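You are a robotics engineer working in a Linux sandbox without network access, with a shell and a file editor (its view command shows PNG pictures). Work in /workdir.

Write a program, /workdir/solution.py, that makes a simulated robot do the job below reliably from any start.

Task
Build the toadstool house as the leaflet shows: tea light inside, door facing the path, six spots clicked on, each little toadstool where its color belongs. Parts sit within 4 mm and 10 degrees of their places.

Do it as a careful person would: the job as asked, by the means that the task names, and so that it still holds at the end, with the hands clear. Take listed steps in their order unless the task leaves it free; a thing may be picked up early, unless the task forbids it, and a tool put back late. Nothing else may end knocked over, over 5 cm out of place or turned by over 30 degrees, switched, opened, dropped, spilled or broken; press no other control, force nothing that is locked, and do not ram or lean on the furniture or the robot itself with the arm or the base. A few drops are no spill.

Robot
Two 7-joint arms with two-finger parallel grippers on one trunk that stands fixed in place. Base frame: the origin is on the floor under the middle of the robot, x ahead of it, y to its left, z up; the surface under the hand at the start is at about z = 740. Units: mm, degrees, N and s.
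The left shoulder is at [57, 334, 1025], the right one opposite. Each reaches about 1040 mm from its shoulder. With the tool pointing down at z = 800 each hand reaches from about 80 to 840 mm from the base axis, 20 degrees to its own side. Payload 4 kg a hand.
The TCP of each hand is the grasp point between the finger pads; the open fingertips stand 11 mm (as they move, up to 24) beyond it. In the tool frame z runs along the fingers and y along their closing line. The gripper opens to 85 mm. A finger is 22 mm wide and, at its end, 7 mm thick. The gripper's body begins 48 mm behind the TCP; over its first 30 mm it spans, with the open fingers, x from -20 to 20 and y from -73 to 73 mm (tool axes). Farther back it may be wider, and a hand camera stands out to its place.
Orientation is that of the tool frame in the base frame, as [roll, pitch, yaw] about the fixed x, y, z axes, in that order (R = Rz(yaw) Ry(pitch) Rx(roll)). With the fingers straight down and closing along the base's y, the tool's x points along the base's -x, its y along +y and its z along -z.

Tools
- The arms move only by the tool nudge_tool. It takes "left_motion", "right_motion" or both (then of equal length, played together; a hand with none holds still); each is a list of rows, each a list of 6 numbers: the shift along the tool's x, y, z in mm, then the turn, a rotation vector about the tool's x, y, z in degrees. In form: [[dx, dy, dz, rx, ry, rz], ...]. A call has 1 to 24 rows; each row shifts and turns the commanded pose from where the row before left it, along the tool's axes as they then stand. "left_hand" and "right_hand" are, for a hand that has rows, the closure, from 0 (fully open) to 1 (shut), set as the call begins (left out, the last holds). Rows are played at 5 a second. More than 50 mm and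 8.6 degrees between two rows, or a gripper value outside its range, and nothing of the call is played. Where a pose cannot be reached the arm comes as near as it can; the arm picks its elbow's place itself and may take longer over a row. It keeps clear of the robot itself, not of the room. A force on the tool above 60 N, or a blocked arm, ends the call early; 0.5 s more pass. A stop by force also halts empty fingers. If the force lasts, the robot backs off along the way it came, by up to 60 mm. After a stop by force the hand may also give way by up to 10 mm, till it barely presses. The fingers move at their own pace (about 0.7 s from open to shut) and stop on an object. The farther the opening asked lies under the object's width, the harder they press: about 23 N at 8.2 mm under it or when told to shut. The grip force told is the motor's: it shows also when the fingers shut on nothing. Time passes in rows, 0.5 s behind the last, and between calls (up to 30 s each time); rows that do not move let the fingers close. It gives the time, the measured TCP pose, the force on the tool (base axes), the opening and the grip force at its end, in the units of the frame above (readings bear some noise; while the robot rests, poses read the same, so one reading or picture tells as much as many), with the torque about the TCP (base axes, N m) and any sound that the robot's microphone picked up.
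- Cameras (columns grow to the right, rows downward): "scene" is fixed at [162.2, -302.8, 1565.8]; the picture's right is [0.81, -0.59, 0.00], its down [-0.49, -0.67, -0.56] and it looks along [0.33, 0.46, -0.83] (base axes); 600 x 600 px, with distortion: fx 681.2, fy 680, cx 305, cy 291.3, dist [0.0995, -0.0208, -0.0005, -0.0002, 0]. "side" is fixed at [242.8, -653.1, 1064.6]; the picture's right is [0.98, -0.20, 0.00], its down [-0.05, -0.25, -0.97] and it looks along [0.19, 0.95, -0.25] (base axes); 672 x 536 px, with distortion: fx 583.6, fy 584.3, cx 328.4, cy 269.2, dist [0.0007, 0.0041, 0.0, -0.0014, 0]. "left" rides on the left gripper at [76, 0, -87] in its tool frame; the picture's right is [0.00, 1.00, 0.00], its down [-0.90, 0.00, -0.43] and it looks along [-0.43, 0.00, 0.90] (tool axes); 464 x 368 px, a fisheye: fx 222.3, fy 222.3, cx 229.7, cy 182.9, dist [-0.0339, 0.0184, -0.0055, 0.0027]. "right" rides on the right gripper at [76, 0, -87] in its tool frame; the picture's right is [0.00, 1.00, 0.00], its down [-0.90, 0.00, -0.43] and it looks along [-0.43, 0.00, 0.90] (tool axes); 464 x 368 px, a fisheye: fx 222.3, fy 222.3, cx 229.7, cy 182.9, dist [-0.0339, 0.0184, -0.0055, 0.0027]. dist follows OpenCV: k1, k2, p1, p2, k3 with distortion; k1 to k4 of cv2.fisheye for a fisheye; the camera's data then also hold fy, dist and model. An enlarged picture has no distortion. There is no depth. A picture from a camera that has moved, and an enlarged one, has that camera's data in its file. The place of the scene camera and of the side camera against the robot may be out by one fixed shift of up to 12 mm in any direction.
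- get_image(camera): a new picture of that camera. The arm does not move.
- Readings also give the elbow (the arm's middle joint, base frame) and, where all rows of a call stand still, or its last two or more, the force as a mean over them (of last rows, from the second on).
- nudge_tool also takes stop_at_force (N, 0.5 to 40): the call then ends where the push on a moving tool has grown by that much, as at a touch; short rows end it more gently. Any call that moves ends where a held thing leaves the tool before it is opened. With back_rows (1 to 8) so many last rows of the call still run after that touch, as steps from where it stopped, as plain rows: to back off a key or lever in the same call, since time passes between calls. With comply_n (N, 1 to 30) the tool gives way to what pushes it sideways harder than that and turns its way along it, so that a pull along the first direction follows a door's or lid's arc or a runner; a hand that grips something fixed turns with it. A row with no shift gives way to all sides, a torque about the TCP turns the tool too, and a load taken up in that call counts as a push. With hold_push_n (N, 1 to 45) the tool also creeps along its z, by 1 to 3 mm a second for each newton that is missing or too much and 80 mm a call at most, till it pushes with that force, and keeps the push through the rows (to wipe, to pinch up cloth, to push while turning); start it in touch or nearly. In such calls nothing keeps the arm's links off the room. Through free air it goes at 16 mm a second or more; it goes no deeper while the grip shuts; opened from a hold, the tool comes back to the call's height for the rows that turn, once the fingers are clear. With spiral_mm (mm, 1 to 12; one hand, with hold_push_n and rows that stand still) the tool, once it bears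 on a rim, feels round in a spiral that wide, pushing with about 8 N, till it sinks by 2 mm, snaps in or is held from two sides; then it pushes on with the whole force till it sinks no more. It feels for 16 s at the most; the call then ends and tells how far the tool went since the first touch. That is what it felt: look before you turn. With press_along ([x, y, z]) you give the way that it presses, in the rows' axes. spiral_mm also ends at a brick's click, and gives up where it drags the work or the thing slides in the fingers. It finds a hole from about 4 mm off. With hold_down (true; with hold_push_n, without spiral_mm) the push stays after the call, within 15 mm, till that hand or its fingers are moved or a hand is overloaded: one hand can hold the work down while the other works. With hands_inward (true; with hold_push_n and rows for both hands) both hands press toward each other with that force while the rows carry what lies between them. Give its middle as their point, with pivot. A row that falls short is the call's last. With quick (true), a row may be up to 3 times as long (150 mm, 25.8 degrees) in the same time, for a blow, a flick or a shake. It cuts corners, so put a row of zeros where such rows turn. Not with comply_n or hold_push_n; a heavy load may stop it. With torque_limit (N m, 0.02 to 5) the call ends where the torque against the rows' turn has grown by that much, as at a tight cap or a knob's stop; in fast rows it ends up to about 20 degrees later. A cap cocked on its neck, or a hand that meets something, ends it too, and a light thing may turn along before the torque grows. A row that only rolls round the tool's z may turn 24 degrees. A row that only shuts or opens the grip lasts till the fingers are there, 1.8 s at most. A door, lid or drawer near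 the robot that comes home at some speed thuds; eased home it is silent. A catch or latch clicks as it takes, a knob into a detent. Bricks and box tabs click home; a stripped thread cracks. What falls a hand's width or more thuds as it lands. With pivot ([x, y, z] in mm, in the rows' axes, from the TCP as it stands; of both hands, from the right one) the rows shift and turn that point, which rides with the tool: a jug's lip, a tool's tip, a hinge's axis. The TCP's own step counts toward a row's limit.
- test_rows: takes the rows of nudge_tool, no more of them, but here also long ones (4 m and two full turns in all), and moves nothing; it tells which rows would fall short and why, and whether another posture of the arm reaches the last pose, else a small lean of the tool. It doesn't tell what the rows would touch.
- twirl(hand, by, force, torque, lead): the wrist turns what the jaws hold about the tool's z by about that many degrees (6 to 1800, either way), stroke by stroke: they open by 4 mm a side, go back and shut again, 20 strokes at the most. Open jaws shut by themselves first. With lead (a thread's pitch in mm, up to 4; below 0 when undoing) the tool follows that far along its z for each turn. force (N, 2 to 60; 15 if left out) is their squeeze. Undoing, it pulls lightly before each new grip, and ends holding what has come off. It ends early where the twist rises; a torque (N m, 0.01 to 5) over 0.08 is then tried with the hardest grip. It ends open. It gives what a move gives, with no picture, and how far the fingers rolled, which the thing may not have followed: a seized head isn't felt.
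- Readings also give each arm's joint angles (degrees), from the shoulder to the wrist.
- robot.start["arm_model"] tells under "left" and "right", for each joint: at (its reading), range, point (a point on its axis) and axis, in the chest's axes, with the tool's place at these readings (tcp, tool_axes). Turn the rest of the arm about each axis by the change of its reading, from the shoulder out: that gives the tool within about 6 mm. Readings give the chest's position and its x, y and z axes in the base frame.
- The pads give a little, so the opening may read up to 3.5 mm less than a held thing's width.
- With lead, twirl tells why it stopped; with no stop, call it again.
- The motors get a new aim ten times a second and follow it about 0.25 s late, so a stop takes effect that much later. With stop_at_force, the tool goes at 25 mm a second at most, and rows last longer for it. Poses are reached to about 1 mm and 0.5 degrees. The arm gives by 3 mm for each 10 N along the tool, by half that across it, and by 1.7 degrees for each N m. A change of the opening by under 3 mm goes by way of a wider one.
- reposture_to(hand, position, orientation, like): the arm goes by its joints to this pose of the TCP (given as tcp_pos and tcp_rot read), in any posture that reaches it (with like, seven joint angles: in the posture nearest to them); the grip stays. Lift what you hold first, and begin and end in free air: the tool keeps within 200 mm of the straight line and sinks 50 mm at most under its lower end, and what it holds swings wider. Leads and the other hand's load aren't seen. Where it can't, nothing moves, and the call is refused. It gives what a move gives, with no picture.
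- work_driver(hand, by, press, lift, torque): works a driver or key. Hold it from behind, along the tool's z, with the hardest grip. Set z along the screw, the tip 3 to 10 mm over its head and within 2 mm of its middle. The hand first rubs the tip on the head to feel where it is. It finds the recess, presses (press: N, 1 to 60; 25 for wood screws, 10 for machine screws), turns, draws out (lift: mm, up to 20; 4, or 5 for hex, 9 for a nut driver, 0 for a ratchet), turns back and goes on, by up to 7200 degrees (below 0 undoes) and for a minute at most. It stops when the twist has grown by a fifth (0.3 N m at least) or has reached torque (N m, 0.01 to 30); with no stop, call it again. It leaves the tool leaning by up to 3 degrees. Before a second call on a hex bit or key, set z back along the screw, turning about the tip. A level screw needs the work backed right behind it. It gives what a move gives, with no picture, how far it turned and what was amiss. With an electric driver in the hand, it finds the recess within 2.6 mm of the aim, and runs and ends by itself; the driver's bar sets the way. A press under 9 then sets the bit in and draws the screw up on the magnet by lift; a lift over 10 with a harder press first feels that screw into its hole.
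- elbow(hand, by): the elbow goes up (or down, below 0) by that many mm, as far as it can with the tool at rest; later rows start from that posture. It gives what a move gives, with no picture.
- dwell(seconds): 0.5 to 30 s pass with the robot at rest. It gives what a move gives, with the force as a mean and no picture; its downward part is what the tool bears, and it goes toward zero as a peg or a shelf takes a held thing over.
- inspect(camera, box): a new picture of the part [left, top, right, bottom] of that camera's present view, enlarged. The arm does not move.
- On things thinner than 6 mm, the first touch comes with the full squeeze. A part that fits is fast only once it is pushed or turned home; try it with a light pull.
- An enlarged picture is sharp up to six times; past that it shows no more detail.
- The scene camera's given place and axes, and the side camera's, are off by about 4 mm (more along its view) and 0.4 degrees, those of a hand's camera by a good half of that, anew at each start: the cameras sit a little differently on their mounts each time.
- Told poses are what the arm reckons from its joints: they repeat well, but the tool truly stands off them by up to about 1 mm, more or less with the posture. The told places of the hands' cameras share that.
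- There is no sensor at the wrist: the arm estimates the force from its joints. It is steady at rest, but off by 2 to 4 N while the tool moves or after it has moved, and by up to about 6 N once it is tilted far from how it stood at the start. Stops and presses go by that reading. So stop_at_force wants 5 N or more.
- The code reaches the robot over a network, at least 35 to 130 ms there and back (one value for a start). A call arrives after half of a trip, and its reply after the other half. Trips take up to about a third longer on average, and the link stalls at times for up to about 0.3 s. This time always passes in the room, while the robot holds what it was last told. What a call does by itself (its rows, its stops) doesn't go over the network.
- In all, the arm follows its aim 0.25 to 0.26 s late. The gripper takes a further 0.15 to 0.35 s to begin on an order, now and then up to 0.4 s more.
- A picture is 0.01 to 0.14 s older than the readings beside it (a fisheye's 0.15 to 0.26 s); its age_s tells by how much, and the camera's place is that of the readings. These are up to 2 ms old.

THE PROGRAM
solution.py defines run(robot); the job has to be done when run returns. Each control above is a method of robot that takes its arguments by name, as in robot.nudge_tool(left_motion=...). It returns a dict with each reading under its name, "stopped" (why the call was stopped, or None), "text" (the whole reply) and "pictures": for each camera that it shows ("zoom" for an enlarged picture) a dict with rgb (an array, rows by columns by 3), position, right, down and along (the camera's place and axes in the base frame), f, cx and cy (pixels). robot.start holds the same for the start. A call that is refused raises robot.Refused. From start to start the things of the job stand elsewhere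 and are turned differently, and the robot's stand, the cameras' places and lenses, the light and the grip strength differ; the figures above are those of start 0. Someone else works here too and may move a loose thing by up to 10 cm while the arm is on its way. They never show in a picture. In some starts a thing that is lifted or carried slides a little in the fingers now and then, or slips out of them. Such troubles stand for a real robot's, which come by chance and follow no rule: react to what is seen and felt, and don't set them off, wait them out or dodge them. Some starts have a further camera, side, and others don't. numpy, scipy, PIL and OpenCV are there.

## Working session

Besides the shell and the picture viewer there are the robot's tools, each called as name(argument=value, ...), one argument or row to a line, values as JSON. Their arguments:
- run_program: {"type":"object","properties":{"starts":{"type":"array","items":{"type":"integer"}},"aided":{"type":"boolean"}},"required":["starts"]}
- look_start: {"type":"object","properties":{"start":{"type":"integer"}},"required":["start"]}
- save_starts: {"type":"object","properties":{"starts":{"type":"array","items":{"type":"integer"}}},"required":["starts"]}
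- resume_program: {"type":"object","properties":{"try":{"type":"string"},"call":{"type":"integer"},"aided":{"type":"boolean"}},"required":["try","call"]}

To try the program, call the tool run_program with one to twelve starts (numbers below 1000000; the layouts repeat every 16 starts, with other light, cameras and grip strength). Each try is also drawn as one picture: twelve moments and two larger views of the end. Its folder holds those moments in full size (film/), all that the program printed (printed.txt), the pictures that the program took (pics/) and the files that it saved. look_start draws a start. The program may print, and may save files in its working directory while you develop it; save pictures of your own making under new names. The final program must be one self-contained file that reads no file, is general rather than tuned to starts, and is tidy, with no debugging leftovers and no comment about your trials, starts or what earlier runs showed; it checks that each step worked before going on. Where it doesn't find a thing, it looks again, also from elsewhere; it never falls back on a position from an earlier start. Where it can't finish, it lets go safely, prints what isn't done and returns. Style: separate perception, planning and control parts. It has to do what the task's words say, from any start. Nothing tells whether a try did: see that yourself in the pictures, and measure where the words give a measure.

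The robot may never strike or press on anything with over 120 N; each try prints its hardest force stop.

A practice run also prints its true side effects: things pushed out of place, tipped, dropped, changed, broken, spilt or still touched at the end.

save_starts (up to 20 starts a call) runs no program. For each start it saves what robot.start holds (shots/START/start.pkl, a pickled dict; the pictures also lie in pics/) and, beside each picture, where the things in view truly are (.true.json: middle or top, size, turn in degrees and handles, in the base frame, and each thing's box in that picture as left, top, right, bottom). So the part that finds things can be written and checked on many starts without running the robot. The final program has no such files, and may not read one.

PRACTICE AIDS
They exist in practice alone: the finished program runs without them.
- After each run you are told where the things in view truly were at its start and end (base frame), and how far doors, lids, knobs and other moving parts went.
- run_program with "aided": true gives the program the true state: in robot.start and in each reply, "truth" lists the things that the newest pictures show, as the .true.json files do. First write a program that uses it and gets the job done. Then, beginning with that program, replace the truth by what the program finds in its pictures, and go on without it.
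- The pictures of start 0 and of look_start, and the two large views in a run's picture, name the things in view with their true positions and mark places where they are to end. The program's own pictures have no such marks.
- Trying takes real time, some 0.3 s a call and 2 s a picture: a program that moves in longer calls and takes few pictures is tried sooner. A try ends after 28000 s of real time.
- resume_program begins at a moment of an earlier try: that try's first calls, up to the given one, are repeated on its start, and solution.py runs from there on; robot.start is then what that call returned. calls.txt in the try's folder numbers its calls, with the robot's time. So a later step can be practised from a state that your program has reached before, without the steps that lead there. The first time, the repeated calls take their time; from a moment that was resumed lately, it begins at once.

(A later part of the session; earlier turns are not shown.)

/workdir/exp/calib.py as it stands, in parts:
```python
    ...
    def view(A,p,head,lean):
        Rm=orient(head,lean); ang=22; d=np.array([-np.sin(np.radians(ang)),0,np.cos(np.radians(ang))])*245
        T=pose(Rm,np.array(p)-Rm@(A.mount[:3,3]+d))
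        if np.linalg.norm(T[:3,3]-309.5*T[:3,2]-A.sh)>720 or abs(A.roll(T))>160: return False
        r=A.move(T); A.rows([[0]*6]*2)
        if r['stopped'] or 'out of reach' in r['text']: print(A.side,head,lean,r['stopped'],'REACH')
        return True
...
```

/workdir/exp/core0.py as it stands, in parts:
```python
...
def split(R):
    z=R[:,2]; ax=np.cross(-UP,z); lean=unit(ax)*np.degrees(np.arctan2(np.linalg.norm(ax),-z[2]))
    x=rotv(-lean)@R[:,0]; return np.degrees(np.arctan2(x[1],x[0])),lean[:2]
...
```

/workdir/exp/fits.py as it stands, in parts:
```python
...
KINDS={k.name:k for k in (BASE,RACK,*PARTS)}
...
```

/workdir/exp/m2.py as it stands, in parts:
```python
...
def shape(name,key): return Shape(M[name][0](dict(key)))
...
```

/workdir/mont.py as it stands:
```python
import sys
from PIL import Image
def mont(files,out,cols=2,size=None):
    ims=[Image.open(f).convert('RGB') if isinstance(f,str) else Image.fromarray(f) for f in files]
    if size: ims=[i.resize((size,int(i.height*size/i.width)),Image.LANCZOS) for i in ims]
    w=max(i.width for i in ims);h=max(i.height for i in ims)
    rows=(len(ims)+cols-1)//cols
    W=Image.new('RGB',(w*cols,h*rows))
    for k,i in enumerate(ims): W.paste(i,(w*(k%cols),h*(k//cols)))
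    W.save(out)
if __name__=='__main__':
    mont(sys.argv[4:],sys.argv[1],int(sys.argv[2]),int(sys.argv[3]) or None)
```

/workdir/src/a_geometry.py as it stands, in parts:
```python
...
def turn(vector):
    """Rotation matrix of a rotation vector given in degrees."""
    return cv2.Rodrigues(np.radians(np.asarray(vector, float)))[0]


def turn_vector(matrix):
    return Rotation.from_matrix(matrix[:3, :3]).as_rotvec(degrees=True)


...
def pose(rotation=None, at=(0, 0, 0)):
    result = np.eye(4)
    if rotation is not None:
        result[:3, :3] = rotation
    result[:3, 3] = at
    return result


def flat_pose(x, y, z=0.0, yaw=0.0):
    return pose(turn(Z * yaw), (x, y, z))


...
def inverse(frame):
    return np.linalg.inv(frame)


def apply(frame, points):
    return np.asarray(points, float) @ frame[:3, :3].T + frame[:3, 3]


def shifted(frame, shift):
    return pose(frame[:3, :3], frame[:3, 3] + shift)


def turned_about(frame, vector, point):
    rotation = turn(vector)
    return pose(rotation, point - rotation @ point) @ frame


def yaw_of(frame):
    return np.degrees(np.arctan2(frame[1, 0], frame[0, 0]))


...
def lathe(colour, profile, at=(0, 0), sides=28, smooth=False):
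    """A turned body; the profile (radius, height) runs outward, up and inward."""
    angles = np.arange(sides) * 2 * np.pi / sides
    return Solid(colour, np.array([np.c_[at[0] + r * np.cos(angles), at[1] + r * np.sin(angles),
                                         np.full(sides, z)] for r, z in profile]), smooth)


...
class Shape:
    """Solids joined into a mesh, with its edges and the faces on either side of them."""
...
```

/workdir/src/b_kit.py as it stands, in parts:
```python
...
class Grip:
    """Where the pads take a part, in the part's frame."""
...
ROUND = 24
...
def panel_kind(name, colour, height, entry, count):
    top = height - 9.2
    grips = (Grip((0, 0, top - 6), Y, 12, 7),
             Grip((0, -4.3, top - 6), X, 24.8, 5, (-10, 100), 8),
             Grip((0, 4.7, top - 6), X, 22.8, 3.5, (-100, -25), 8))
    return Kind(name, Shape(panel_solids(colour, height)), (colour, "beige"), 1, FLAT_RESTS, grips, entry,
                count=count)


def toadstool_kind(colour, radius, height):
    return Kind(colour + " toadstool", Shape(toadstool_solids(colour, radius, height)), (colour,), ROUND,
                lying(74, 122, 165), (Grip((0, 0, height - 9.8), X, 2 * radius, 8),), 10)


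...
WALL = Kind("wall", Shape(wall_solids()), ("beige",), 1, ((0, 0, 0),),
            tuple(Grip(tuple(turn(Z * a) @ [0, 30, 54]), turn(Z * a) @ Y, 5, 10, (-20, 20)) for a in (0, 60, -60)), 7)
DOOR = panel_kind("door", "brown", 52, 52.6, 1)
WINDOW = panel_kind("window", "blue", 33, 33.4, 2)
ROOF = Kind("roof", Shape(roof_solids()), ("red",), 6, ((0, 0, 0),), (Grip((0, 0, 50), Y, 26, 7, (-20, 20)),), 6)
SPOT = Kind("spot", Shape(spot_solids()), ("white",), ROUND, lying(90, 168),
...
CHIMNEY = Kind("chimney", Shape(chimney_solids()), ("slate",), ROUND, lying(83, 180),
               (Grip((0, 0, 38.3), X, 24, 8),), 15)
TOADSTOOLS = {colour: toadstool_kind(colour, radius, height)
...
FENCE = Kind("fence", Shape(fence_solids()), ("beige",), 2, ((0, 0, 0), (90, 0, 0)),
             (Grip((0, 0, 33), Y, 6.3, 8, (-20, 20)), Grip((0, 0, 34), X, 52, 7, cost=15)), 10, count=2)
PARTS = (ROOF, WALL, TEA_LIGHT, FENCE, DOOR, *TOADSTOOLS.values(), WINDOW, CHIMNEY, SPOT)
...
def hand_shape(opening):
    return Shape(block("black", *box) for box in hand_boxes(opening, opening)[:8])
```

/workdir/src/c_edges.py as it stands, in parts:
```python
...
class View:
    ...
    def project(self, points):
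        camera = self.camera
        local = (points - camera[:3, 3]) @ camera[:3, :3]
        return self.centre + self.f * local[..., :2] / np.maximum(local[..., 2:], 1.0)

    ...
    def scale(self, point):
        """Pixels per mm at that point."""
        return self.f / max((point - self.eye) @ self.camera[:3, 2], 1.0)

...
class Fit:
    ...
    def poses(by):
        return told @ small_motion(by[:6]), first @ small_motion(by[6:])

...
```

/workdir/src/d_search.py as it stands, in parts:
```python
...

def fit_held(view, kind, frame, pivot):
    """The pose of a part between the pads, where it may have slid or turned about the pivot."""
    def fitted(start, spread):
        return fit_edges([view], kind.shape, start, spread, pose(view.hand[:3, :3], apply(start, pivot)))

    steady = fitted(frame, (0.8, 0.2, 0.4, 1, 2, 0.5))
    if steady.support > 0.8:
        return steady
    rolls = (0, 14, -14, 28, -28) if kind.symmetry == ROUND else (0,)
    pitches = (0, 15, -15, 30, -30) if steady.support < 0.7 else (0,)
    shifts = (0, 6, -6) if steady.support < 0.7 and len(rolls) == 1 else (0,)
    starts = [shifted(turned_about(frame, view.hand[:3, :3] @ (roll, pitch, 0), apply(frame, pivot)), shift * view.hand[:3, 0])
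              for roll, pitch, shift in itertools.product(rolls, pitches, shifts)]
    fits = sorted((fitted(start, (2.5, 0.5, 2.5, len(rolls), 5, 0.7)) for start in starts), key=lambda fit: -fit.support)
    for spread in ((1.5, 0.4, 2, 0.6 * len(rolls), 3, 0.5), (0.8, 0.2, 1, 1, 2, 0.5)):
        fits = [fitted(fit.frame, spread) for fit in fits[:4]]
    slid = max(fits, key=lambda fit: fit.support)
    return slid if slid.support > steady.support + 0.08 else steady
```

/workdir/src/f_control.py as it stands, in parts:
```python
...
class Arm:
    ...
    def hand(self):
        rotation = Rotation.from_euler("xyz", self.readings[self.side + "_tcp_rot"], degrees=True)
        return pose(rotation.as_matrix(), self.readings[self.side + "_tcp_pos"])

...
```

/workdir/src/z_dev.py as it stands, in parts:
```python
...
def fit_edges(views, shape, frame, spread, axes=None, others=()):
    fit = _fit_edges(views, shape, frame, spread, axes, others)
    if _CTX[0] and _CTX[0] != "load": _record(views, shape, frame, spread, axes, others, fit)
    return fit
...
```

View /workdir/start0/pics/000_scene.png

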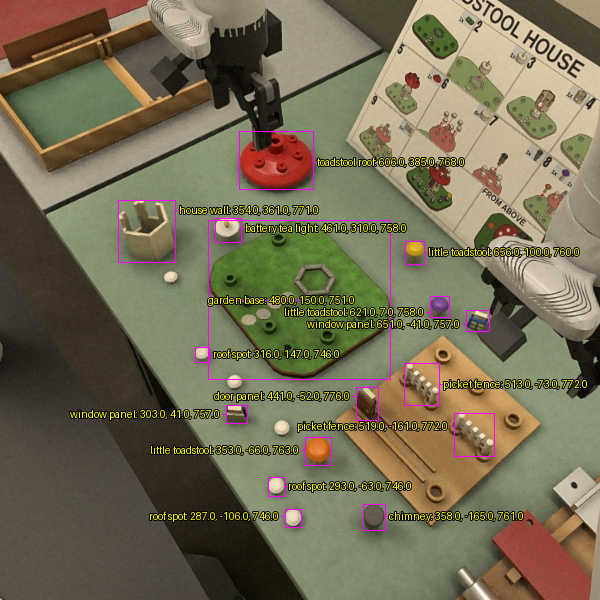

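```bash
cd /workdir && ls runs/011_start1 | head -30; cat exp/sum.py; cat exp/fits.py; cat exp/dev.py; python3 exp/sum.py 011_ | cut -c1-260 | head -90
```

```text
calls.txt
film
film.png
fits.pkl
log.txt
pics
printed.txt
solution.py
state111.pkl
state129.pkl
state148.pkl
state167.pkl
state185.pkl
state203.pkl
state221.pkl
state239.pkl
state257.pkl
state275.pkl
state293.pkl
state334.pkl
state432.pkl
state530.pkl
state72.pkl
state92.pkl
sweep334.pkl
sweep42.pkl
sweep432.pkl
sweep530.pkl
"""sum.py RUN [from_step to_step] : condensed log"""
import sys,glob,re
for f in sorted(glob.glob(f'/workdir/runs/{sys.argv[1]}*/log.txt')):
    print('==',f.split('/')[-2]); out=''
    for l in open(f):
        w=l.split()
        if len(w)<3: continue
        if w[2]=='STEP': out+='\n%s %s %s:'%(w[1],w[3],w[4][:5])
        elif w[2]=='take': m=re.search(r'(left|right) cost (\d+) \(w(\d+) g(\d+) tilt (\S+)',l); out+=' %s%s t%s'%(m[1][0].upper(),m[2],m[5])+('' if ' to ' not in l else '')
        elif w[2]=='PRESS': out+=' P%s%.1f'%('+' if w[3]=='True' else '-',float(re.search(r'\[(.*)\]',l)[1].split()[2]))
        elif w[2]=='SETBACK': out+=' !%s %s'%(w[1],' '.join(w[3:]))
        elif w[2]=='test': out+=' (test)'
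        elif w[2]=='calibrated': out+=' cal %.2f'%float(w[4])
        elif w[2].startswith('fit'):
            if w[3]=='locate': q=re.search(r'(True|False) q (\S+) rest (\d)',l); out+=' q%s%s%s'%(q[2][1:],'' if q[3]=='0' else 'r'+q[3],'' if q[1]=='True' else 'X#'+w[2][3:])
            else:
                m=re.search(r'sup (\S+) n (\d+) \[(.*?)\] \[(.*?)\]',l); s=float(m[1]); d=[float(x) for x in m[3].split()]; r=[float(x) for x in m[4].split()]
                nd=sum(x*x for x in d)**.5; nr=sum(x*x for x in r)**.5
                if (s<.68 and int(m[2])>=80) or nd>(2.2 if w[3]=='seated' else 1.6) or nr>3.5: out+=' [#%s %s %.2f d%.1f,%.1f,%.1f r%.0f,%.0f]'%(w[2][3:],w[3],s,*d,*r[:2])
        elif 'heard' in l and 'snap' not in l: out+=' <%s>'%re.search(r'heard: (.*?) (chain|$)',l)[1]
    print(out)
"""fits.py RUN n n n ... : overlays of logged fits -> /tmp/o.png"""
exec(open('/workdir/exp/dev.py').read())
KINDS={k.name:k for k in (BASE,RACK,*PARTS)}
def body(b): return (KINDS[b[0]].shape if isinstance(b[0],str) else hand_shape(b[0]),b[1])
def unpack(v,lens=None):
    return View(dict(rgb=cv2.imdecode(v['png'],1),f=v['f'],cx=v['centre'][0],cy=v['centre'][1]),lens or Lens(v['mount'],v['table']),v['hand'],[body(b) for b in v['screens']])
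def fits(run):
    out={}
    with open(glob.glob(f'/workdir/runs/{run}*/fits.pkl')[0],'rb') as f:
        while True:
            try: d=pickle.load(f)
            except EOFError: break
            d['views']=[unpack(v) for v in d['views']]; d['others']=[body(b) for b in d['others']]; d['shape']=KINDS[d['kind']].shape if d['kind'] else None; out[d['n']]=d
    return out
def draw(d,raw=False):
    v=d['views'][0]; sc=2; im=cv2.resize(v.rgb,None,fx=sc,fy=sc,interpolation=cv2.INTER_CUBIC)
    if not raw:
        P=edge_samples(v,d['shape'],d['fit'],d['others'],1500)[0][::2]
        for p in v.project(apply(d['fit'],P)): cv2.circle(im,tuple(np.round(((p+.5)*sc-.5)*8).astype(int)),8,(0,255,255),-1,cv2.LINE_AA,3)
    cv2.putText(im,'%d %s %.2f'%(d['n'],d['ctx'],d['support']),(10,40),0,1.2,(255,255,0),2); return im
if __name__=='__main__' and len(sys.argv)>2 and sys.argv[0].endswith('fits.py'):
    F=fits(sys.argv[1]); ims=[draw(F[int(a.rstrip('r'))],a.endswith('r')) for a in sys.argv[2:]]
    mont(ims,'/tmp/o.png',min(len(ims),3) if len(ims)!=4 else 2,520 if len(ims)>4 or len(ims)==3 else 700)
import sys,pickle,glob,json,time; sys.path.insert(0,'/workdir')
for _f in sorted(glob.glob('/workdir/src/[a-y]_*.py')): exec(compile(open(_f).read(),_f,'exec'))
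from mont import mont
np.set_printoptions(precision=2,suppress=True,linewidth=170)
def overlay(view,bodies,sc=2):
    im=cv2.resize(view.rgb,None,fx=sc,fy=sc,interpolation=cv2.INTER_CUBIC)
    for k,(shape,frame) in enumerate(bodies):
        P=edge_samples(view,shape,frame,bodies[:k]+bodies[k+1:],1500)[0]
        for p in view.project(apply(frame,P)): cv2.circle(im,tuple(np.round(((p+.5)*sc-.5)*8).astype(int)),5,(0,255,255),-1,cv2.LINE_AA,3)
    return im
def truth(s):
    out={}
    for f in glob.glob(f'/workdir/shots/{s%16}/pics/*.true.json'):
        for t in json.load(open(f))['things']: out[(t['name'],tuple(t['centre']))]=t
    return list(out.values())
NAMES={'garden base':BASE,'battery tea light':TEA_LIGHT,'house wall':WALL,'door panel':DOOR,'window panel':WINDOW,'toadstool roof':ROOF,'chimney':CHIMNEY}
def kind_of(t):
    n=t['name']
    if n in NAMES: return NAMES[n]
    if n=='little toadstool': return TOADSTOOLS[{46:'orange',40:'yellow',36:'purple'}[int(t['size'][2])]]
    if 'spot' in n: return SPOT
    if 'fence' in n: return FENCE
    if 'rack' in n and abs(t['size'][0]-169)<40 and abs(t['size'][1]-201)<10: return RACK
def true_frame(t): return flat_pose(t['centre'][0],t['centre'][1],t['foot_top_z'][0],t['yaw'])
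def load(s): return pickle.load(open(f'/workdir/runs/006_start{s}/collect.pkl','rb'))
STARTS=(0,1,5,6,9,10,11,15)
PAL=dict(table=(90,110,90),wood=(200,150,90),grass=(40,160,30),white=(255,255,255),stone=(170,170,200),slate=(60,60,110),beige=(255,220,170),flame=(255,120,200),brown=(110,50,10),blue=(0,80,255),red=(220,0,0),orange=(255,128,0),yellow=(255,255,0),purple=(150,0,220))
def labels(v):
    e=v.evidence.astype(np.float32); im=np.array([PAL[c] for c in COLOURS],np.uint8)[e.argmax(0)]; im[e.max(0)<0]=0; return im
def compare(W,s):
    out=[]
    for t in truth(s):
        k=kind_of(t); c=np.array(t['centre'])
        m=min(W.of(k),key=lambda h:np.linalg.norm(h.middle-c),default=None)
        if m is None: out.append('MISSING '+k.name); continue
        d=m.middle-c; dy=wrap(yaw_of(m.frame)-t['yaw'],360/k.symmetry) if k.symmetry!=ROUND and t['tilt']<1 else 0
        if np.linalg.norm(d[:2])>3 or abs(dy)>6 or abs(lean_of(m.frame)-t['tilt'])>8: out.append('%s d=%s yaw %.0f lean %.0f/%.0f'%(k.name,d,dy,lean_of(m.frame),t['tilt']))
    return out
def corr(c): return pose(turn(c[3:]),c[:3])
CAL=pickle.load(open('/workdir/exp/cal.pkl','rb'))
def sv(s):
    D=[d for d in load(s) if d['name']=='survey']; V=[]
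    for side in ('left','right'):
        E=[d for d in D if d['side']==side]; lens=Lens(E[0]['mount']@corr(CAL[s,side][0]) if (s,side) in CAL else E[0]['mount'])
        W=[View(d['pic'],lens,d['T'],[(hand_shape(85),d['T'])]) for d in E]; lens.learn_table(W); V+=W
    return V
def world_of(s,verbose=False):
    import io,contextlib
    V=sv(s); W=World(740); buf=io.StringIO()
    with contextlib.redirect_stdout(sys.stdout if verbose else buf):
        for k in (BASE,RACK): W.search(V,k)
        for k,lens in ((BASE,V[0].lens),(RACK,V[-1].lens)):
            th=W.of(k)[0]
            if s not in (0,5,10): th.frame,rms=calibrate(lens,[v for v in V if v.lens is lens and v.inside(v.project(th.middle),-30)],k.shape,th.frame); th.frame[2,3]=740
            th.frame=W.refined([v for v in V if v.lens is lens],th,(1,1),[]).frame
        W.map_clutter(V)
        for k in PARTS:
            t=time.time(); W.search(V,k); print(' %.0fs '%(time.time()-t),end='')
        W.map_clutter(V)
    pickle.dump((W.table,W.clutter,[(t.kind.name,t.frame,t.rest) for t in W.things]),open(f'/tmp/world{s}.pkl','wb'))
    return W
def crop(im,view,p,r,sc=1):
    c=view.project(p)*sc; h=r*view.scale(p)*sc
    M=np.array([[140/h,0,140-c[0]*140/h],[0,140/h,140-c[1]*140/h]]); return cv2.warpAffine(im,M,(280,280),flags=cv2.INTER_LINEAR)
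== 011_start1
 cal 0.31 cal 0.20
c72 0 tea: q.92 L2 t0/0 P+1.0
c92 1 wall: q.90 L8 t0/0 [#11 anchor 0.61 d-0.1,-0.1,-0.1 r-0,-0] P+-0.2
c111 2 windo: q.94 L20 t0/0 P+-0.4
c129 3 windo: q.95 L26 t0/0 P+-0.6
c148 4 door: q.88 L17 t0/0 P+1.6
c167 5 roof: q.88 L1 t0/0 P+-0.3
c185 6 spot: q.99 L4 t0/0 P+0.5
c203 7 spot: q.99 L8 t0/0 P+1.2
c221 8 spot: q.97 L11 t0/0 P+0.9
c239 9 spot: q.98 L11 t0/0 [#57 load 0.73 d0.1,0.1,-0.3 r0,-4] P+0.1
c257 10 spot: q.99 L30 t10/10 P+0.5
c275 11 spot: q.95 L55 t20/20 P+1.0
c293 12 chimn: q.94X#73 !c296 the chimney is not where it was
c334 12 chimn: q.78r1 q.75r1 q.80r1 q.79r1 q.79r1 q.78r1 q.77r1 q.79r1 q.79r1 q.76r1 q.79r1 q.78r1 !c394 no way was found to take the chimney
c432 12 chimn: q.78r1 q.78r1 q.77r1 q.78r1 q.79r1 q.79r1 q.79r1 q.77r1 q.78r1 q.78r1 q.77r1 q.75r1 !c492 no way was found to take the chimney
c530 12 chimn: q.78r1 q.80r1 q.78r1 q.79r1 q.78r1 q.78r1 q.79r1 q.79r1 q.78r1 q.77r1 q.79r1 q.78r1 !c590 no way was found to take the chimney
== 011_start2
 cal 0.24 cal 0.23
c72 0 tea: q.92 L2 t0/0 P+1.2
c92 1 wall: q.91 L4 t0/0 !c100 a part slipped out of the fingers
c138 1 wall: q.91 L4 t0/0 [#12 anchor 0.65 d0.5,-0.2,0.3 r-0,-0] P+-0.1
c156 2 windo: q.95 L30 t10/10 P+-0.9
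c175 3 windo: q.94 R24 t10/10 P+-0.2
c194 4 door: (test) (test) q.96 R30 t10/10 P+-1.0
c215 5 roof: (test) (test) (test) (test) (test) (test) q.87 L0 t0/0 q.86 L15 t20/20 P+-0.0
c259 6 spot: q.96 L4 t0/0 P+0.9 [#45 seated 0.99 d0.3,-0.1,2.4 r0,-0]
c277 7 spot: q.99 L8 t0/0 P+1.1 [#51 seated 0.98 d-0.9,0.3,2.5 r-0,-0]
c295 8 spot: q.99 L7 t0/0 [#54 load 0.75 d0.4,0.3,-0.6 r-0,-5] !c305 the spot has slid too far in the fingers
c349 8 spot: q.98 L7 t0/0 P+1.2 [#61 seated 0.98 d0.7,-0.8,2.6 r0,-0]
c367 9 spot: q.99 L11 t0/0 P+1.3
c385 10 spot: q.96 L15 t0/0 P+0.9 [#73 seated 0.98 d-0.0,-0.2,2.5 r0,-0]
c403 11 spot: (test) (test) (test) (test) q.85 L36 t0/0 P+-0.5 [#79 seated 0.99 d0.4,-0.8,2.1 r0,-0]
c429 12 chimn: q.98 L1 t0/0 P+-0.4
c447 13 purpl: q.93 L9 t0/0 P+0.3
c465 14 yello: q.93 L7 t0/0 [#95 load 0.46 d-2.2,-0.6,-1.7 r0,-16] [#96 load 0.40 d3.4,0.1,-0.1 r-29,35] !c482 a part slipped out of the fingers
c520 14 yello: !c520 no way was found to take the yellow toadstool
c558 14 yello: !c558 no way was found to take the yellow toadstool
c596 14 yello: !c596 no way was found to take the yellow toadstool
== 011_start3
 cal 0.24 cal 0.29
c71 0 tea: q.92 L9 t0/0 P+1.4
c91 1 wall: q.89 L6 t0/0 [#9 load 0.82 d0.7,-0.2,4.8 r0,0] [#11 anchor 0.65 d0.4,0.6,0.2 r0,-0] P+0.3
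c109 2 windo: q.95 L20 t10/10 P+1.6
c127 3 windo: q.89 L16 t0/0 P+-0.6
c145 4 door: q.79 L17 t0/0 P+-0.9
c163 5 roof: q.84 L2 t0/0 !c171 a part slipped out of the fingers
c210 5 roof: q.85 L1 t0/0 P+-0.1
c228 6 spot: q.92 L3 t0/0 P+1.0
c246 7 spot: q.98 L6 t0/0 P+0.8 [#49 seated 0.98 d0.4,-0.2,2.7 r-0,0]
c264 8 spot: q.98 L5 t0/0 P+1.0 [#55 seated 0.98 d0.3,-0.2,2.6 r-0,0]
c282 9 spot: q.98 L6 t0/0 [#58 load 0.69 d0.1,-0.1,-0.5 r0,-5] !c292 the spot has slid too far in the fingers
c336 9 spot: q.97 L4 t0/0 [#62 load 0.74 d1.0,0.1,-1.0 r2,-6] !c346 the spot has slid too far in the fingers
c390 9 spot: q.83 L4 t0/0 [#66 load 0.73 d1.4,-0.0,-1.5 r0,-5] !c400 the spot has slid too far in the fingers [#67 load 0.70 d2.5,0.2,-2.1 r-7,-32]
c444 9 spot: q.97 L5 t0/0 [#69 anchor 0.86 d1.9,0.1,0.3 r-0,-0] [#70 load 0.68 d0.3,0.0,-0.5 r0,-5] !c454 the spot has slid too far in the fingers
```

```bash
cd /workdir && python3 - <<'EOF'
import re
def sub(f,a,b,n=1):
    s=open(f).read(); assert s.count(a)>=1,(f,a); open(f,'w').write(s.replace(a,b) if n==0 else s.replace(a,b,n))
k='src/b_kit.py'
sub(k,'Grip((0, 0, top - 6), Y, 12, 7)','Grip((0, 0, top - 6), Y, 12, 14)')
sub(k,'X, 2 * radius, 8),), 10)','X, 2 * radius, 20),), 10)')
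sub(k,'turn(Z * a) @ Y, 5, 10, (-20, 20))','turn(Z * a) @ Y, 5, 20, (-20, 20))')
sub(k,'Grip((0, 0, 50), Y, 26, 7, (-20, 20))','Grip((0, 0, 50), Y, 26, 10, (-20, 20))')
sub(k,'Grip((0, 0, 38.3), X, 24, 8)','Grip((0, 0, 38.3), X, 24, 18)')
sub(k,'Grip((0, 0, 33), Y, 6.3, 8, (-20, 20)), Grip((0, 0, 34), X, 52, 7, cost=15)','Grip((0, 0, 33), Y, 6.3, 16, (-20, 20)), Grip((0, 0, 34), X, 52, 14, cost=15)')
EOF
cat > exp/held.py <<'EOF'
exec(open('/workdir/exp/fits.py').read().split("if __name__")[0])
for run in sys.argv[2:]:
    F=fits(run)
    for n,d in F.items():
        if d['ctx']!='load' or sys.argv[1] not in (d['kind'],'all'): continue
        v=d['views'][0]; kind=KINDS[d['kind']]; t=time.time()
        fit=fit_held(v,kind,d['frame'],d['pivot'])
        ax=d['axes']; e=inverse(ax)@fit.frame@inverse(d['frame'])@ax; o=inverse(ax)@d['fit']@inverse(d['frame'])@ax
        print(run,n,d['kind'][:6],'%.2f'%fit.support,e[:3,3].round(1),turn_vector(e).round(0),'| old %.2f'%d['support'],o[:3,3].round(1),turn_vector(o).round(0),'%.0fs'%(time.time()-t))
EOF
python3 - <<'EOF'
s=open('/workdir/src/d_search.py').read()
i=s.index('def fit_held')
s=s[:i]+'''def strays(kind, a, b):
    """How far any corner of a part lies from itself in two poses."""
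    if kind.symmetry == ROUND:
        b = b @ flat_pose(0, 0, 0, -yaw_of(inverse(a) @ b))
    return np.linalg.norm(apply(a, kind.shape.corners) - apply(b, kind.shape.corners), axis=1).max()


def fit_held(view, kind, frame, pivot):
    """The pose of a part between the pads, where it may have slid or turned about the pivot."""
    def fitted(start, spread):
        return fit_edges([view], kind.shape, start, spread, pose(view.hand[:3, :3], apply(start, pivot)))

    give = min(2, 0.003 * kind.shape.radius ** 2)
    steady = fitted(frame, (0.8, 0.2, 0.4, give / 2, give, 0.5))
    if steady.support > 0.8:
        return steady
    axes, roll = view.hand[:3, :3], 5 if kind.symmetry == ROUND else 1
    rolls = (0, 12, -12, 24, -24, 36, -36) if kind.symmetry == ROUND else (0,)
    pitches = (0, 14, -14, 28, -28) if steady.support < 0.68 else (0,)
    shifts = [(0, 0, 0), (0, 0, 5), (0, 0, 10)] + ([(6, 0, 3), (-6, 0, 3)] if steady.support < 0.68 else [])
    starts = [shifted(turned_about(frame, axes @ (a, b, 0), apply(frame, pivot)), axes @ shift)
              for a, b, shift in itertools.product(rolls, pitches, shifts)]
    fits = sorted((fitted(start, (2.5, 0.5, 2.5, roll, 5, 0.7)) for start in starts), key=lambda fit: -fit.support)
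    for spread in ((1.5, 0.4, 2, 0.6 * roll, 3, 0.5), (0.8, 0.2, 1, 1, 2, 0.5)):
        fits = [fitted(fit.frame, spread) for fit in fits[:4]]
    slid = max(fits, key=lambda fit: fit.support)
    return slid if slid.support > steady.support + 0.08 and strays(kind, slid.frame, steady.frame) > 2.5 else steady
'''
open('/workdir/src/d_search.py','w').write(s)
EOF
export OMP_NUM_THREADS=1; python3 exp/held.py spot 011_start3 011_start2
```

```text
011_start3 40 spot 0.76 [-2.  -0.1  3.1] [ 0.  1. -0.] | old 0.74 [ 0.  -0.  -0.7] [-0. -1.  0.] 6s
011_start3 41 spot 0.77 [ 0.2 -0.  -0.8] [-0. -0.  0.] | old 0.79 [ 0.1 -0.  -0.9] [-0. -1. -0.] 1s
011_start3 46 spot 0.69 [ 0.7 -0.  -0.5] [ 0. -0.  0.] | old 0.81 [ 0.7 -0.  -0.7] [ 0. -1.  0.] 1s
011_start3 47 spot 0.69 [ 0.7 -0.  -0.4] [-0. -0. -0.] | old 0.81 [ 0.7 -0.  -0.7] [ 0. -1.  0.] 1s
011_start3 52 spot 0.80 [ 0.5 -0.1 -0.9] [-0. -0.  0.] | old 0.79 [ 0.3 -0.1 -0.7] [-0. -1.  0.] 1s
011_start3 53 spot 0.80 [ 0.5 -0.1 -0.9] [ 0. -0.  0.] | old 0.80 [ 0.4 -0.1 -0.8] [ 0. -0.  0.] 1s
011_start3 58 spot 0.73 [ 0.3 -0.1 -1. ] [ 0. -0.  0.] | old 0.69 [ 0.1 -0.2 -0.5] [ 0. -5.  0.] 1s
011_start3 59 spot 0.69 [ 0. -0.  0.] [-0. -0.  0.] | old 0.68 [ 0. -0.  0.] [-0. -0.  0.] 1s
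011_start3 62 spot 0.69 [ 0.8 -0.  -0.8] [-0. -0.  0.] | old 0.74 [ 1.   0.1 -1. ] [ 2. -6. -0.] 1s
011_start3 63 spot 0.67 [-0.1 -0.   0.1] [-0.  0.  0.] | old 0.68 [-0.1 -0.   0. ] [ 0.  1. -0.] 6s
011_start3 66 spot 0.54 [ 0.7 -0.  -0.6] [-0. -0.  0.] | old 0.73 [ 1.4 -0.  -1.5] [ 0. -5. -0.] 5s
011_start3 67 spot 0.73 [-2.3 -0.1  5. ] [-0.  6.  1.] | old 0.70 [ 2.5  0.2 -2.1] [ -7. -32.   2.] 5s
011_start3 70 spot 0.73 [ 0.5 -0.  -1. ] [-0. -0.  0.] | old 0.68 [ 0.3  0.  -0.5] [ 0. -5. -0.] 1s
011_start2 42 spot 0.82 [ 0.1  0.3 -0.7] [ 0. -0.  0.] | old 0.81 [ 0.1  0.3 -0.7] [ 0. -1.  0.] 0s
011_start2 43 spot 0.79 [ 0.2  0.3 -0.7] [ 0. -0.  0.] | old 0.85 [ 0.2  0.3 -0.8] [ 0. -1.  0.] 1s
011_start2 48 spot 0.92 [ 0.1  0.3 -0.9] [ 0. -0.  0.] | old 0.93 [ 0.   0.3 -0.7] [ 0. -1.  0.] 0s
011_start2 49 spot 0.92 [ 0.2  0.3 -0.9] [ 0. -0.  0.] | old 0.91 [ 0.2  0.3 -0.9] [ 0. -0.  0.] 0s
011_start2 54 spot 0.60 [ 0.1  0.3 -0.1] [ 0.  0. -0.] | old 0.75 [ 0.4  0.3 -0.6] [-0. -5.  0.] 5s
011_start2 55 spot 0.80 [-0.1  0.   0.1] [0. 0. 0.] | old 0.80 [-0.1  0.   0.1] [ 0.  0. -0.] 1s
011_start2 58 spot 0.73 [ 0.6  0.3 -0.3] [ 0. -0. -0.] | old 0.76 [ 0.6  0.3 -0.3] [ 0. -0.  0.] 1s
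011_start2 59 spot 0.81 [ 0.8  0.3 -0.6] [ 0. -0.  0.] | old 0.81 [ 0.8  0.3 -0.5] [ 0. -0.  0.] 0s
011_start2 64 spot 0.74 [ 0.   0.3 -0. ] [0. 0. 0.] | old 0.76 [-0.1  0.3  0.1] [0. 1. 0.] 1s
011_start2 65 spot 0.89 [ 0.5  0.3 -1. ] [ 0. -0.  0.] | old 0.89 [ 0.4  0.3 -0.8] [ 0. -1.  0.] 0s
011_start2 70 spot 0.87 [ 0.4  0.3 -0.9] [ 0. -0.  0.] | old 0.87 [ 0.2  0.4 -0.8] [-0. -1.  0.] 0s
011_start2 71 spot 0.87 [ 0.4  0.3 -1. ] [-0. -0.  0.] | old 0.88 [ 0.3  0.3 -1. ] [-0. -1.  0.] 0s
011_start2 76 spot 0.79 [-0.4  0.3 -0. ] [-0.  0.  0.] | old 0.88 [ 0.   0.3 -1. ] [-0. -1.  0.] 1s
011_start2 77 spot 0.81 [-0.3  0.3 -0.1] [-0.  0.  0.] | old 0.82 [-0.3  0.3 -0.1] [-0.  1.  0.] 0s
```

```bash
cd /workdir && OMP_NUM_THREADS=1 python3 exp/fits.py 011_start3 40r 40 66r 66 46r 46
```

```text
(no output)
```

View /tmp/o.png

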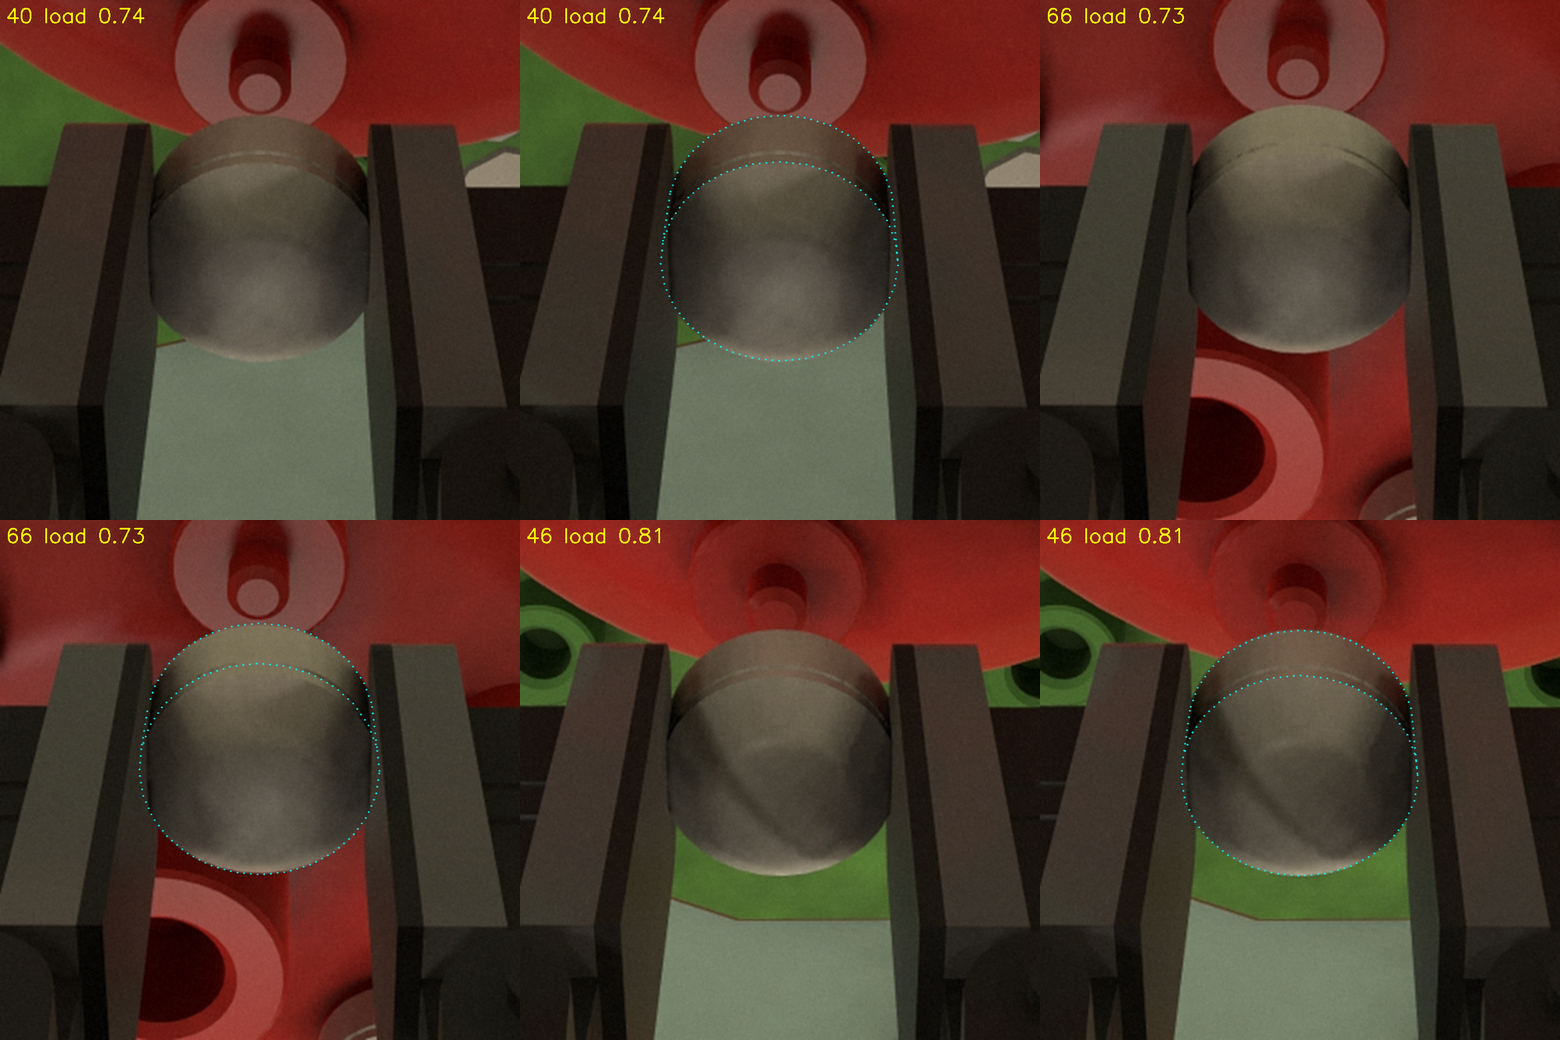

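```bash
cd /workdir && python3 - <<'EOF'
s=open('/workdir/src/d_search.py').read()
s=s.replace('''def strays(kind, a, b):
    """How far any corner of a part lies from itself in two poses."""
    if kind.symmetry == ROUND:
        b = b @ flat_pose(0, 0, 0, -yaw_of(inverse(a) @ b))
    return np.linalg.norm(apply(a, kind.shape.corners) - apply(b, kind.shape.corners), axis=1).max()
''','''def visible_gap(view, shape, a, b):
    """By how many mm two poses of a model differ in the picture."""
    first, second = (view.project(apply(frame, shape.corners)) for frame in (a, b))
    return np.linalg.norm(first - second, axis=1).max() / view.scale(a[:3, 3])
''').replace('''    return slid if slid.support > steady.support + 0.08 and strays(kind, slid.frame, steady.frame) > 2.5 else steady
''','''    differs = visible_gap(view, kind.shape, slid.frame, steady.frame) > 1.5
    return slid if differs and slid.support > steady.support + 0.08 else steady
''')
open('/workdir/src/d_search.py','w').write(s)
s=open('exp/held.py').read()
s=s.replace("t=time.time()\n","t=time.time()\n        if os.environ.get('N'): w=int(round(2*v.screens[0][0].solids[0].rings[1,0,1])); v.screens[0]=(hand_shape(w-int(os.environ['N'])),v.hand)\n").replace("for run in","import os\nfor run in")
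open('exp/held.py','w').write(s)
EOF
export OMP_NUM_THREADS=1; N=2 python3 exp/held.py spot 011_start3 011_start2 | cut -d'|' -f1 > /tmp/a.txt & N=1 python3 exp/held.py spot 011_start3 011_start2 | cut -d'|' -f1 >/tmp/b.txt; wait; paste /tmp/a.txt /tmp/b.txt
```

```text
011_start3 40 spot 0.77 [-0.1 -0.  -0.4] [-0. -0. -0.] 	011_start3 40 spot 0.80 [-0.  -0.  -0.4] [-0. -0.  0.] 
011_start3 41 spot 0.99 [ 0.3 -0.  -1. ] [-0. -0.  0.] 	011_start3 41 spot 0.97 [ 0.2 -0.  -0.9] [-0. -0. -0.] 
011_start3 46 spot 0.92 [ 0.8 -0.  -0.8] [ 0. -0. -0.] 	011_start3 46 spot 0.96 [ 0.8 -0.  -0.8] [ 0. -0. -0.] 
011_start3 47 spot 0.91 [ 0.9 -0.  -0.8] [-0. -0.  0.] 	011_start3 47 spot 0.94 [ 0.9 -0.  -0.8] [ 0. -0. -0.] 
011_start3 52 spot 0.99 [ 0.5 -0.1 -0.9] [-0. -0. -0.] 	011_start3 52 spot 0.98 [ 0.5 -0.1 -0.9] [-0. -0. -0.] 
011_start3 53 spot 0.99 [ 0.5 -0.1 -1. ] [ 0. -0. -0.] 	011_start3 53 spot 0.98 [ 0.5 -0.1 -1. ] [ 0. -0. -0.] 
011_start3 58 spot 0.90 [ 0.4 -0.  -1. ] [ 0. -0. -0.] 	011_start3 58 spot 0.91 [ 0.4 -0.  -1. ] [ 0. -0. -0.] 
011_start3 59 spot 0.85 [ 0.1  0.1 -0.2] [ 0. -0. -0.] 	011_start3 59 spot 0.86 [ 0.1  0.1 -0.2] [-0. -0. -0.] 
011_start3 62 spot 0.90 [ 0.8 -0.  -0.9] [-0. -0. -0.] 	011_start3 62 spot 0.91 [ 0.9 -0.  -1. ] [-0. -0. -0.] 
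011_start3 63 spot 0.79 [-0.1 -0.   0. ] [0. 0. 0.] 	011_start3 63 spot 0.80 [-0.1 -0.1  0. ] [0. 0. 0.] 
011_start3 66 spot 0.82 [ 0.9 -0.  -0.9] [-0. -0. -0.] 	011_start3 66 spot 0.85 [ 0.9 -0.  -1. ] [-0. -0.  0.] 
011_start3 67 spot 0.64 [0.2 0.  0.5] [ 0. -0. -0.] 	011_start3 67 spot 0.65 [0.2 0.  0.6] [-0.  0.  0.] 
011_start3 70 spot 0.94 [ 0.6 -0.  -1.1] [-0. -0. -0.] 	011_start3 70 spot 0.92 [ 0.5 -0.  -1. ] [-0. -0. -0.] 
011_start2 42 spot 0.94 [ 0.2  0.3 -0.8] [ 0. -0.  0.] 	011_start2 42 spot 0.84 [ 0.2  0.3 -0.7] [ 0. -0.  0.] 
011_start2 43 spot 0.97 [ 0.3  0.3 -0.9] [ 0. -0.  0.] 	011_start2 43 spot 0.87 [ 0.3  0.3 -0.9] [ 0. -0.  0.] 
011_start2 48 spot 0.99 [ 0.1  0.3 -0.9] [ 0. -0.  0.] 	011_start2 48 spot 0.95 [ 0.1  0.3 -0.9] [ 0. -0.  0.] 
011_start2 49 spot 1.00 [ 0.2  0.3 -1. ] [ 0. -0.  0.] 	011_start2 49 spot 0.95 [ 0.2  0.3 -1. ] [ 0. -0.  0.] 
011_start2 54 spot 0.86 [ 0.3  0.3 -0.5] [ 0.  0. -0.] 	011_start2 54 spot 0.75 [ 0.2  0.3 -0.4] [ 0.  0. -0.] 
011_start2 55 spot 0.93 [-0.1 -0.   0.1] [0. 0. 0.] 	011_start2 55 spot 0.83 [-0.1  0.   0.1] [0. 0. 0.] 
011_start2 58 spot 0.89 [ 0.7  0.3 -0.4] [ 0. -0.  0.] 	011_start2 58 spot 0.81 [ 0.7  0.3 -0.3] [ 0. -0.  0.] 
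011_start2 59 spot 0.97 [ 0.8  0.3 -0.6] [ 0. -0.  0.] 	011_start2 59 spot 0.86 [ 0.8  0.3 -0.6] [ 0. -0.  0.] 
011_start2 64 spot 0.89 [ 0.3  0.3 -0.5] [ 0. -0.  0.] 	011_start2 64 spot 0.80 [ 0.2  0.3 -0.4] [ 0. -0.  0.] 
011_start2 65 spot 0.93 [ 0.5  0.3 -1. ] [ 0. -0.  0.] 	011_start2 65 spot 0.90 [ 0.5  0.3 -1. ] [ 0. -0.  0.] 
011_start2 70 spot 0.98 [ 0.4  0.3 -1. ] [ 0. -0.  0.] 	011_start2 70 spot 0.89 [ 0.4  0.3 -1. ] [-0. -0.  0.] 
011_start2 71 spot 0.99 [ 0.4  0.3 -1. ] [ 0. -0.  0.] 	011_start2 71 spot 0.90 [ 0.4  0.3 -1. ] [-0. -0.  0.] 
011_start2 76 spot 0.98 [ 0.1  0.3 -1. ] [ 0. -0.  0.] 	011_start2 76 spot 0.90 [ 0.1  0.3 -1. ] [-0. -0.  0.] 
011_start2 77 spot 0.98 [ 0.1  0.3 -1. ] [ 0. -0.  0.] 	011_start2 77 spot 0.88 [ 0.1  0.3 -1. ] [-0. -0.  0.] 
```

```bash
cd /workdir && cat > exp/spotr.py <<'EOF'
exec(open('/workdir/exp/fits.py').read().split("if __name__")[0])
D=[d for run in ('011_start1','011_start2','011_start3') for d in fits(run).values() if d['kind']=='spot' and d['ctx'] in('load','seated')]
seen=set();L=[];S=[]
for k,d in enumerate(D):
    if d['ctx']=='seated': S.append(d)
    elif k==0 or D[k-1]['ctx']!='load' or d['n']-D[k-1]['n']>1:
        v=d['views'][0]; w=int(round(2*v.screens[0][0].solids[0].rings[1,0,1])); v.screens[0]=(hand_shape(w-2),v.hand); L.append(d)
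for r0,r1,h,r2,h2 in ((9.5,9.5,7.4,6.1,10.7),(9.62,9.62,7.4,6.2,10.7),(9.5,9.7,7.4,6.2,10.7),(9.7,9.7,7.4,6.2,10.7),(9.5,9.5,7.4,6.4,10.9),(9.6,9.6,7.2,6.4,10.9),(9.6,9.6,7.4,6.4,11.1)):
    sh=Shape([lathe("white", [(0, 6), (3.2, 6), (3.2, 1.2), (4.4, 0), (r0, 0), (r1, h), (r2, h2), (0, 12)])])
    R=[]
    for d in L:
        f=fit_edges(d['views'],sh,d['frame'],(1.5,.2,1.5,.3,.5,.5),d['axes']); e=inverse(d['axes'])@f.frame@inverse(d['frame'])@d['axes']; R.append([f.support,*e[:3,3]])
    Q=[]
    for d in S:
        f=fit_edges(d['views'],sh,d['frame'],(1.5,1.5,1.5,.5,.5,.5),None,d['others']); Q.append([f.support,*(f.frame[:3,3]-d['frame'][:3,3])])
    print(r0,r1,h,r2,h2,np.median(R,0),np.std(R,0),np.median(Q,0),np.std(Q,0))
EOF
OMP_NUM_THREADS=1 python3 exp/spotr.py
```

```text
9.5 9.5 7.4 6.1 10.7 [ 0.95  0.66  0.02 -1.33] [0.04 0.43 0.15 0.45] [ 0.98  0.4  -0.08  1.86] [0.   0.43 0.49 0.57]
9.62 9.62 7.4 6.2 10.7 [ 0.95 -0.06  0.02 -0.34] [0.04 0.44 0.16 0.44] [ 0.98 -0.04  0.23  0.09] [0.   0.45 0.49 0.61]
9.5 9.7 7.4 6.2 10.7 [ 0.89  0.12  0.02 -0.49] [0.09 0.43 0.14 0.43] [ 0.99 -0.05  0.31  0.12] [0.03 0.5  0.5  0.58]
9.7 9.7 7.4 6.2 10.7 [ 0.94 -0.53  0.02  0.32] [0.04 0.45 0.16 0.44] [ 0.98 -0.43  0.51 -1.07] [0.   0.53 0.7  0.63]
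9.5 9.5 7.4 6.4 10.9 [ 0.69  0.56  0.02 -1.37] [0.03 0.43 0.15 0.48] [ 0.73  0.4  -0.08  1.85] [0.01 0.43 0.49 0.58]
9.6 9.6 7.2 6.4 10.9 [ 0.69  0.35  0.02 -1.11] [0.04 0.44 0.15 0.46] [0.73 0.09 0.24 0.73] [0.01 0.43 0.44 0.62]
9.6 9.6 7.4 6.4 11.1 [ 0.69  0.07  0.02 -0.56] [0.04 0.43 0.16 0.44] [0.73 0.03 0.3  0.35] [0.02 0.44 0.46 0.61]
```

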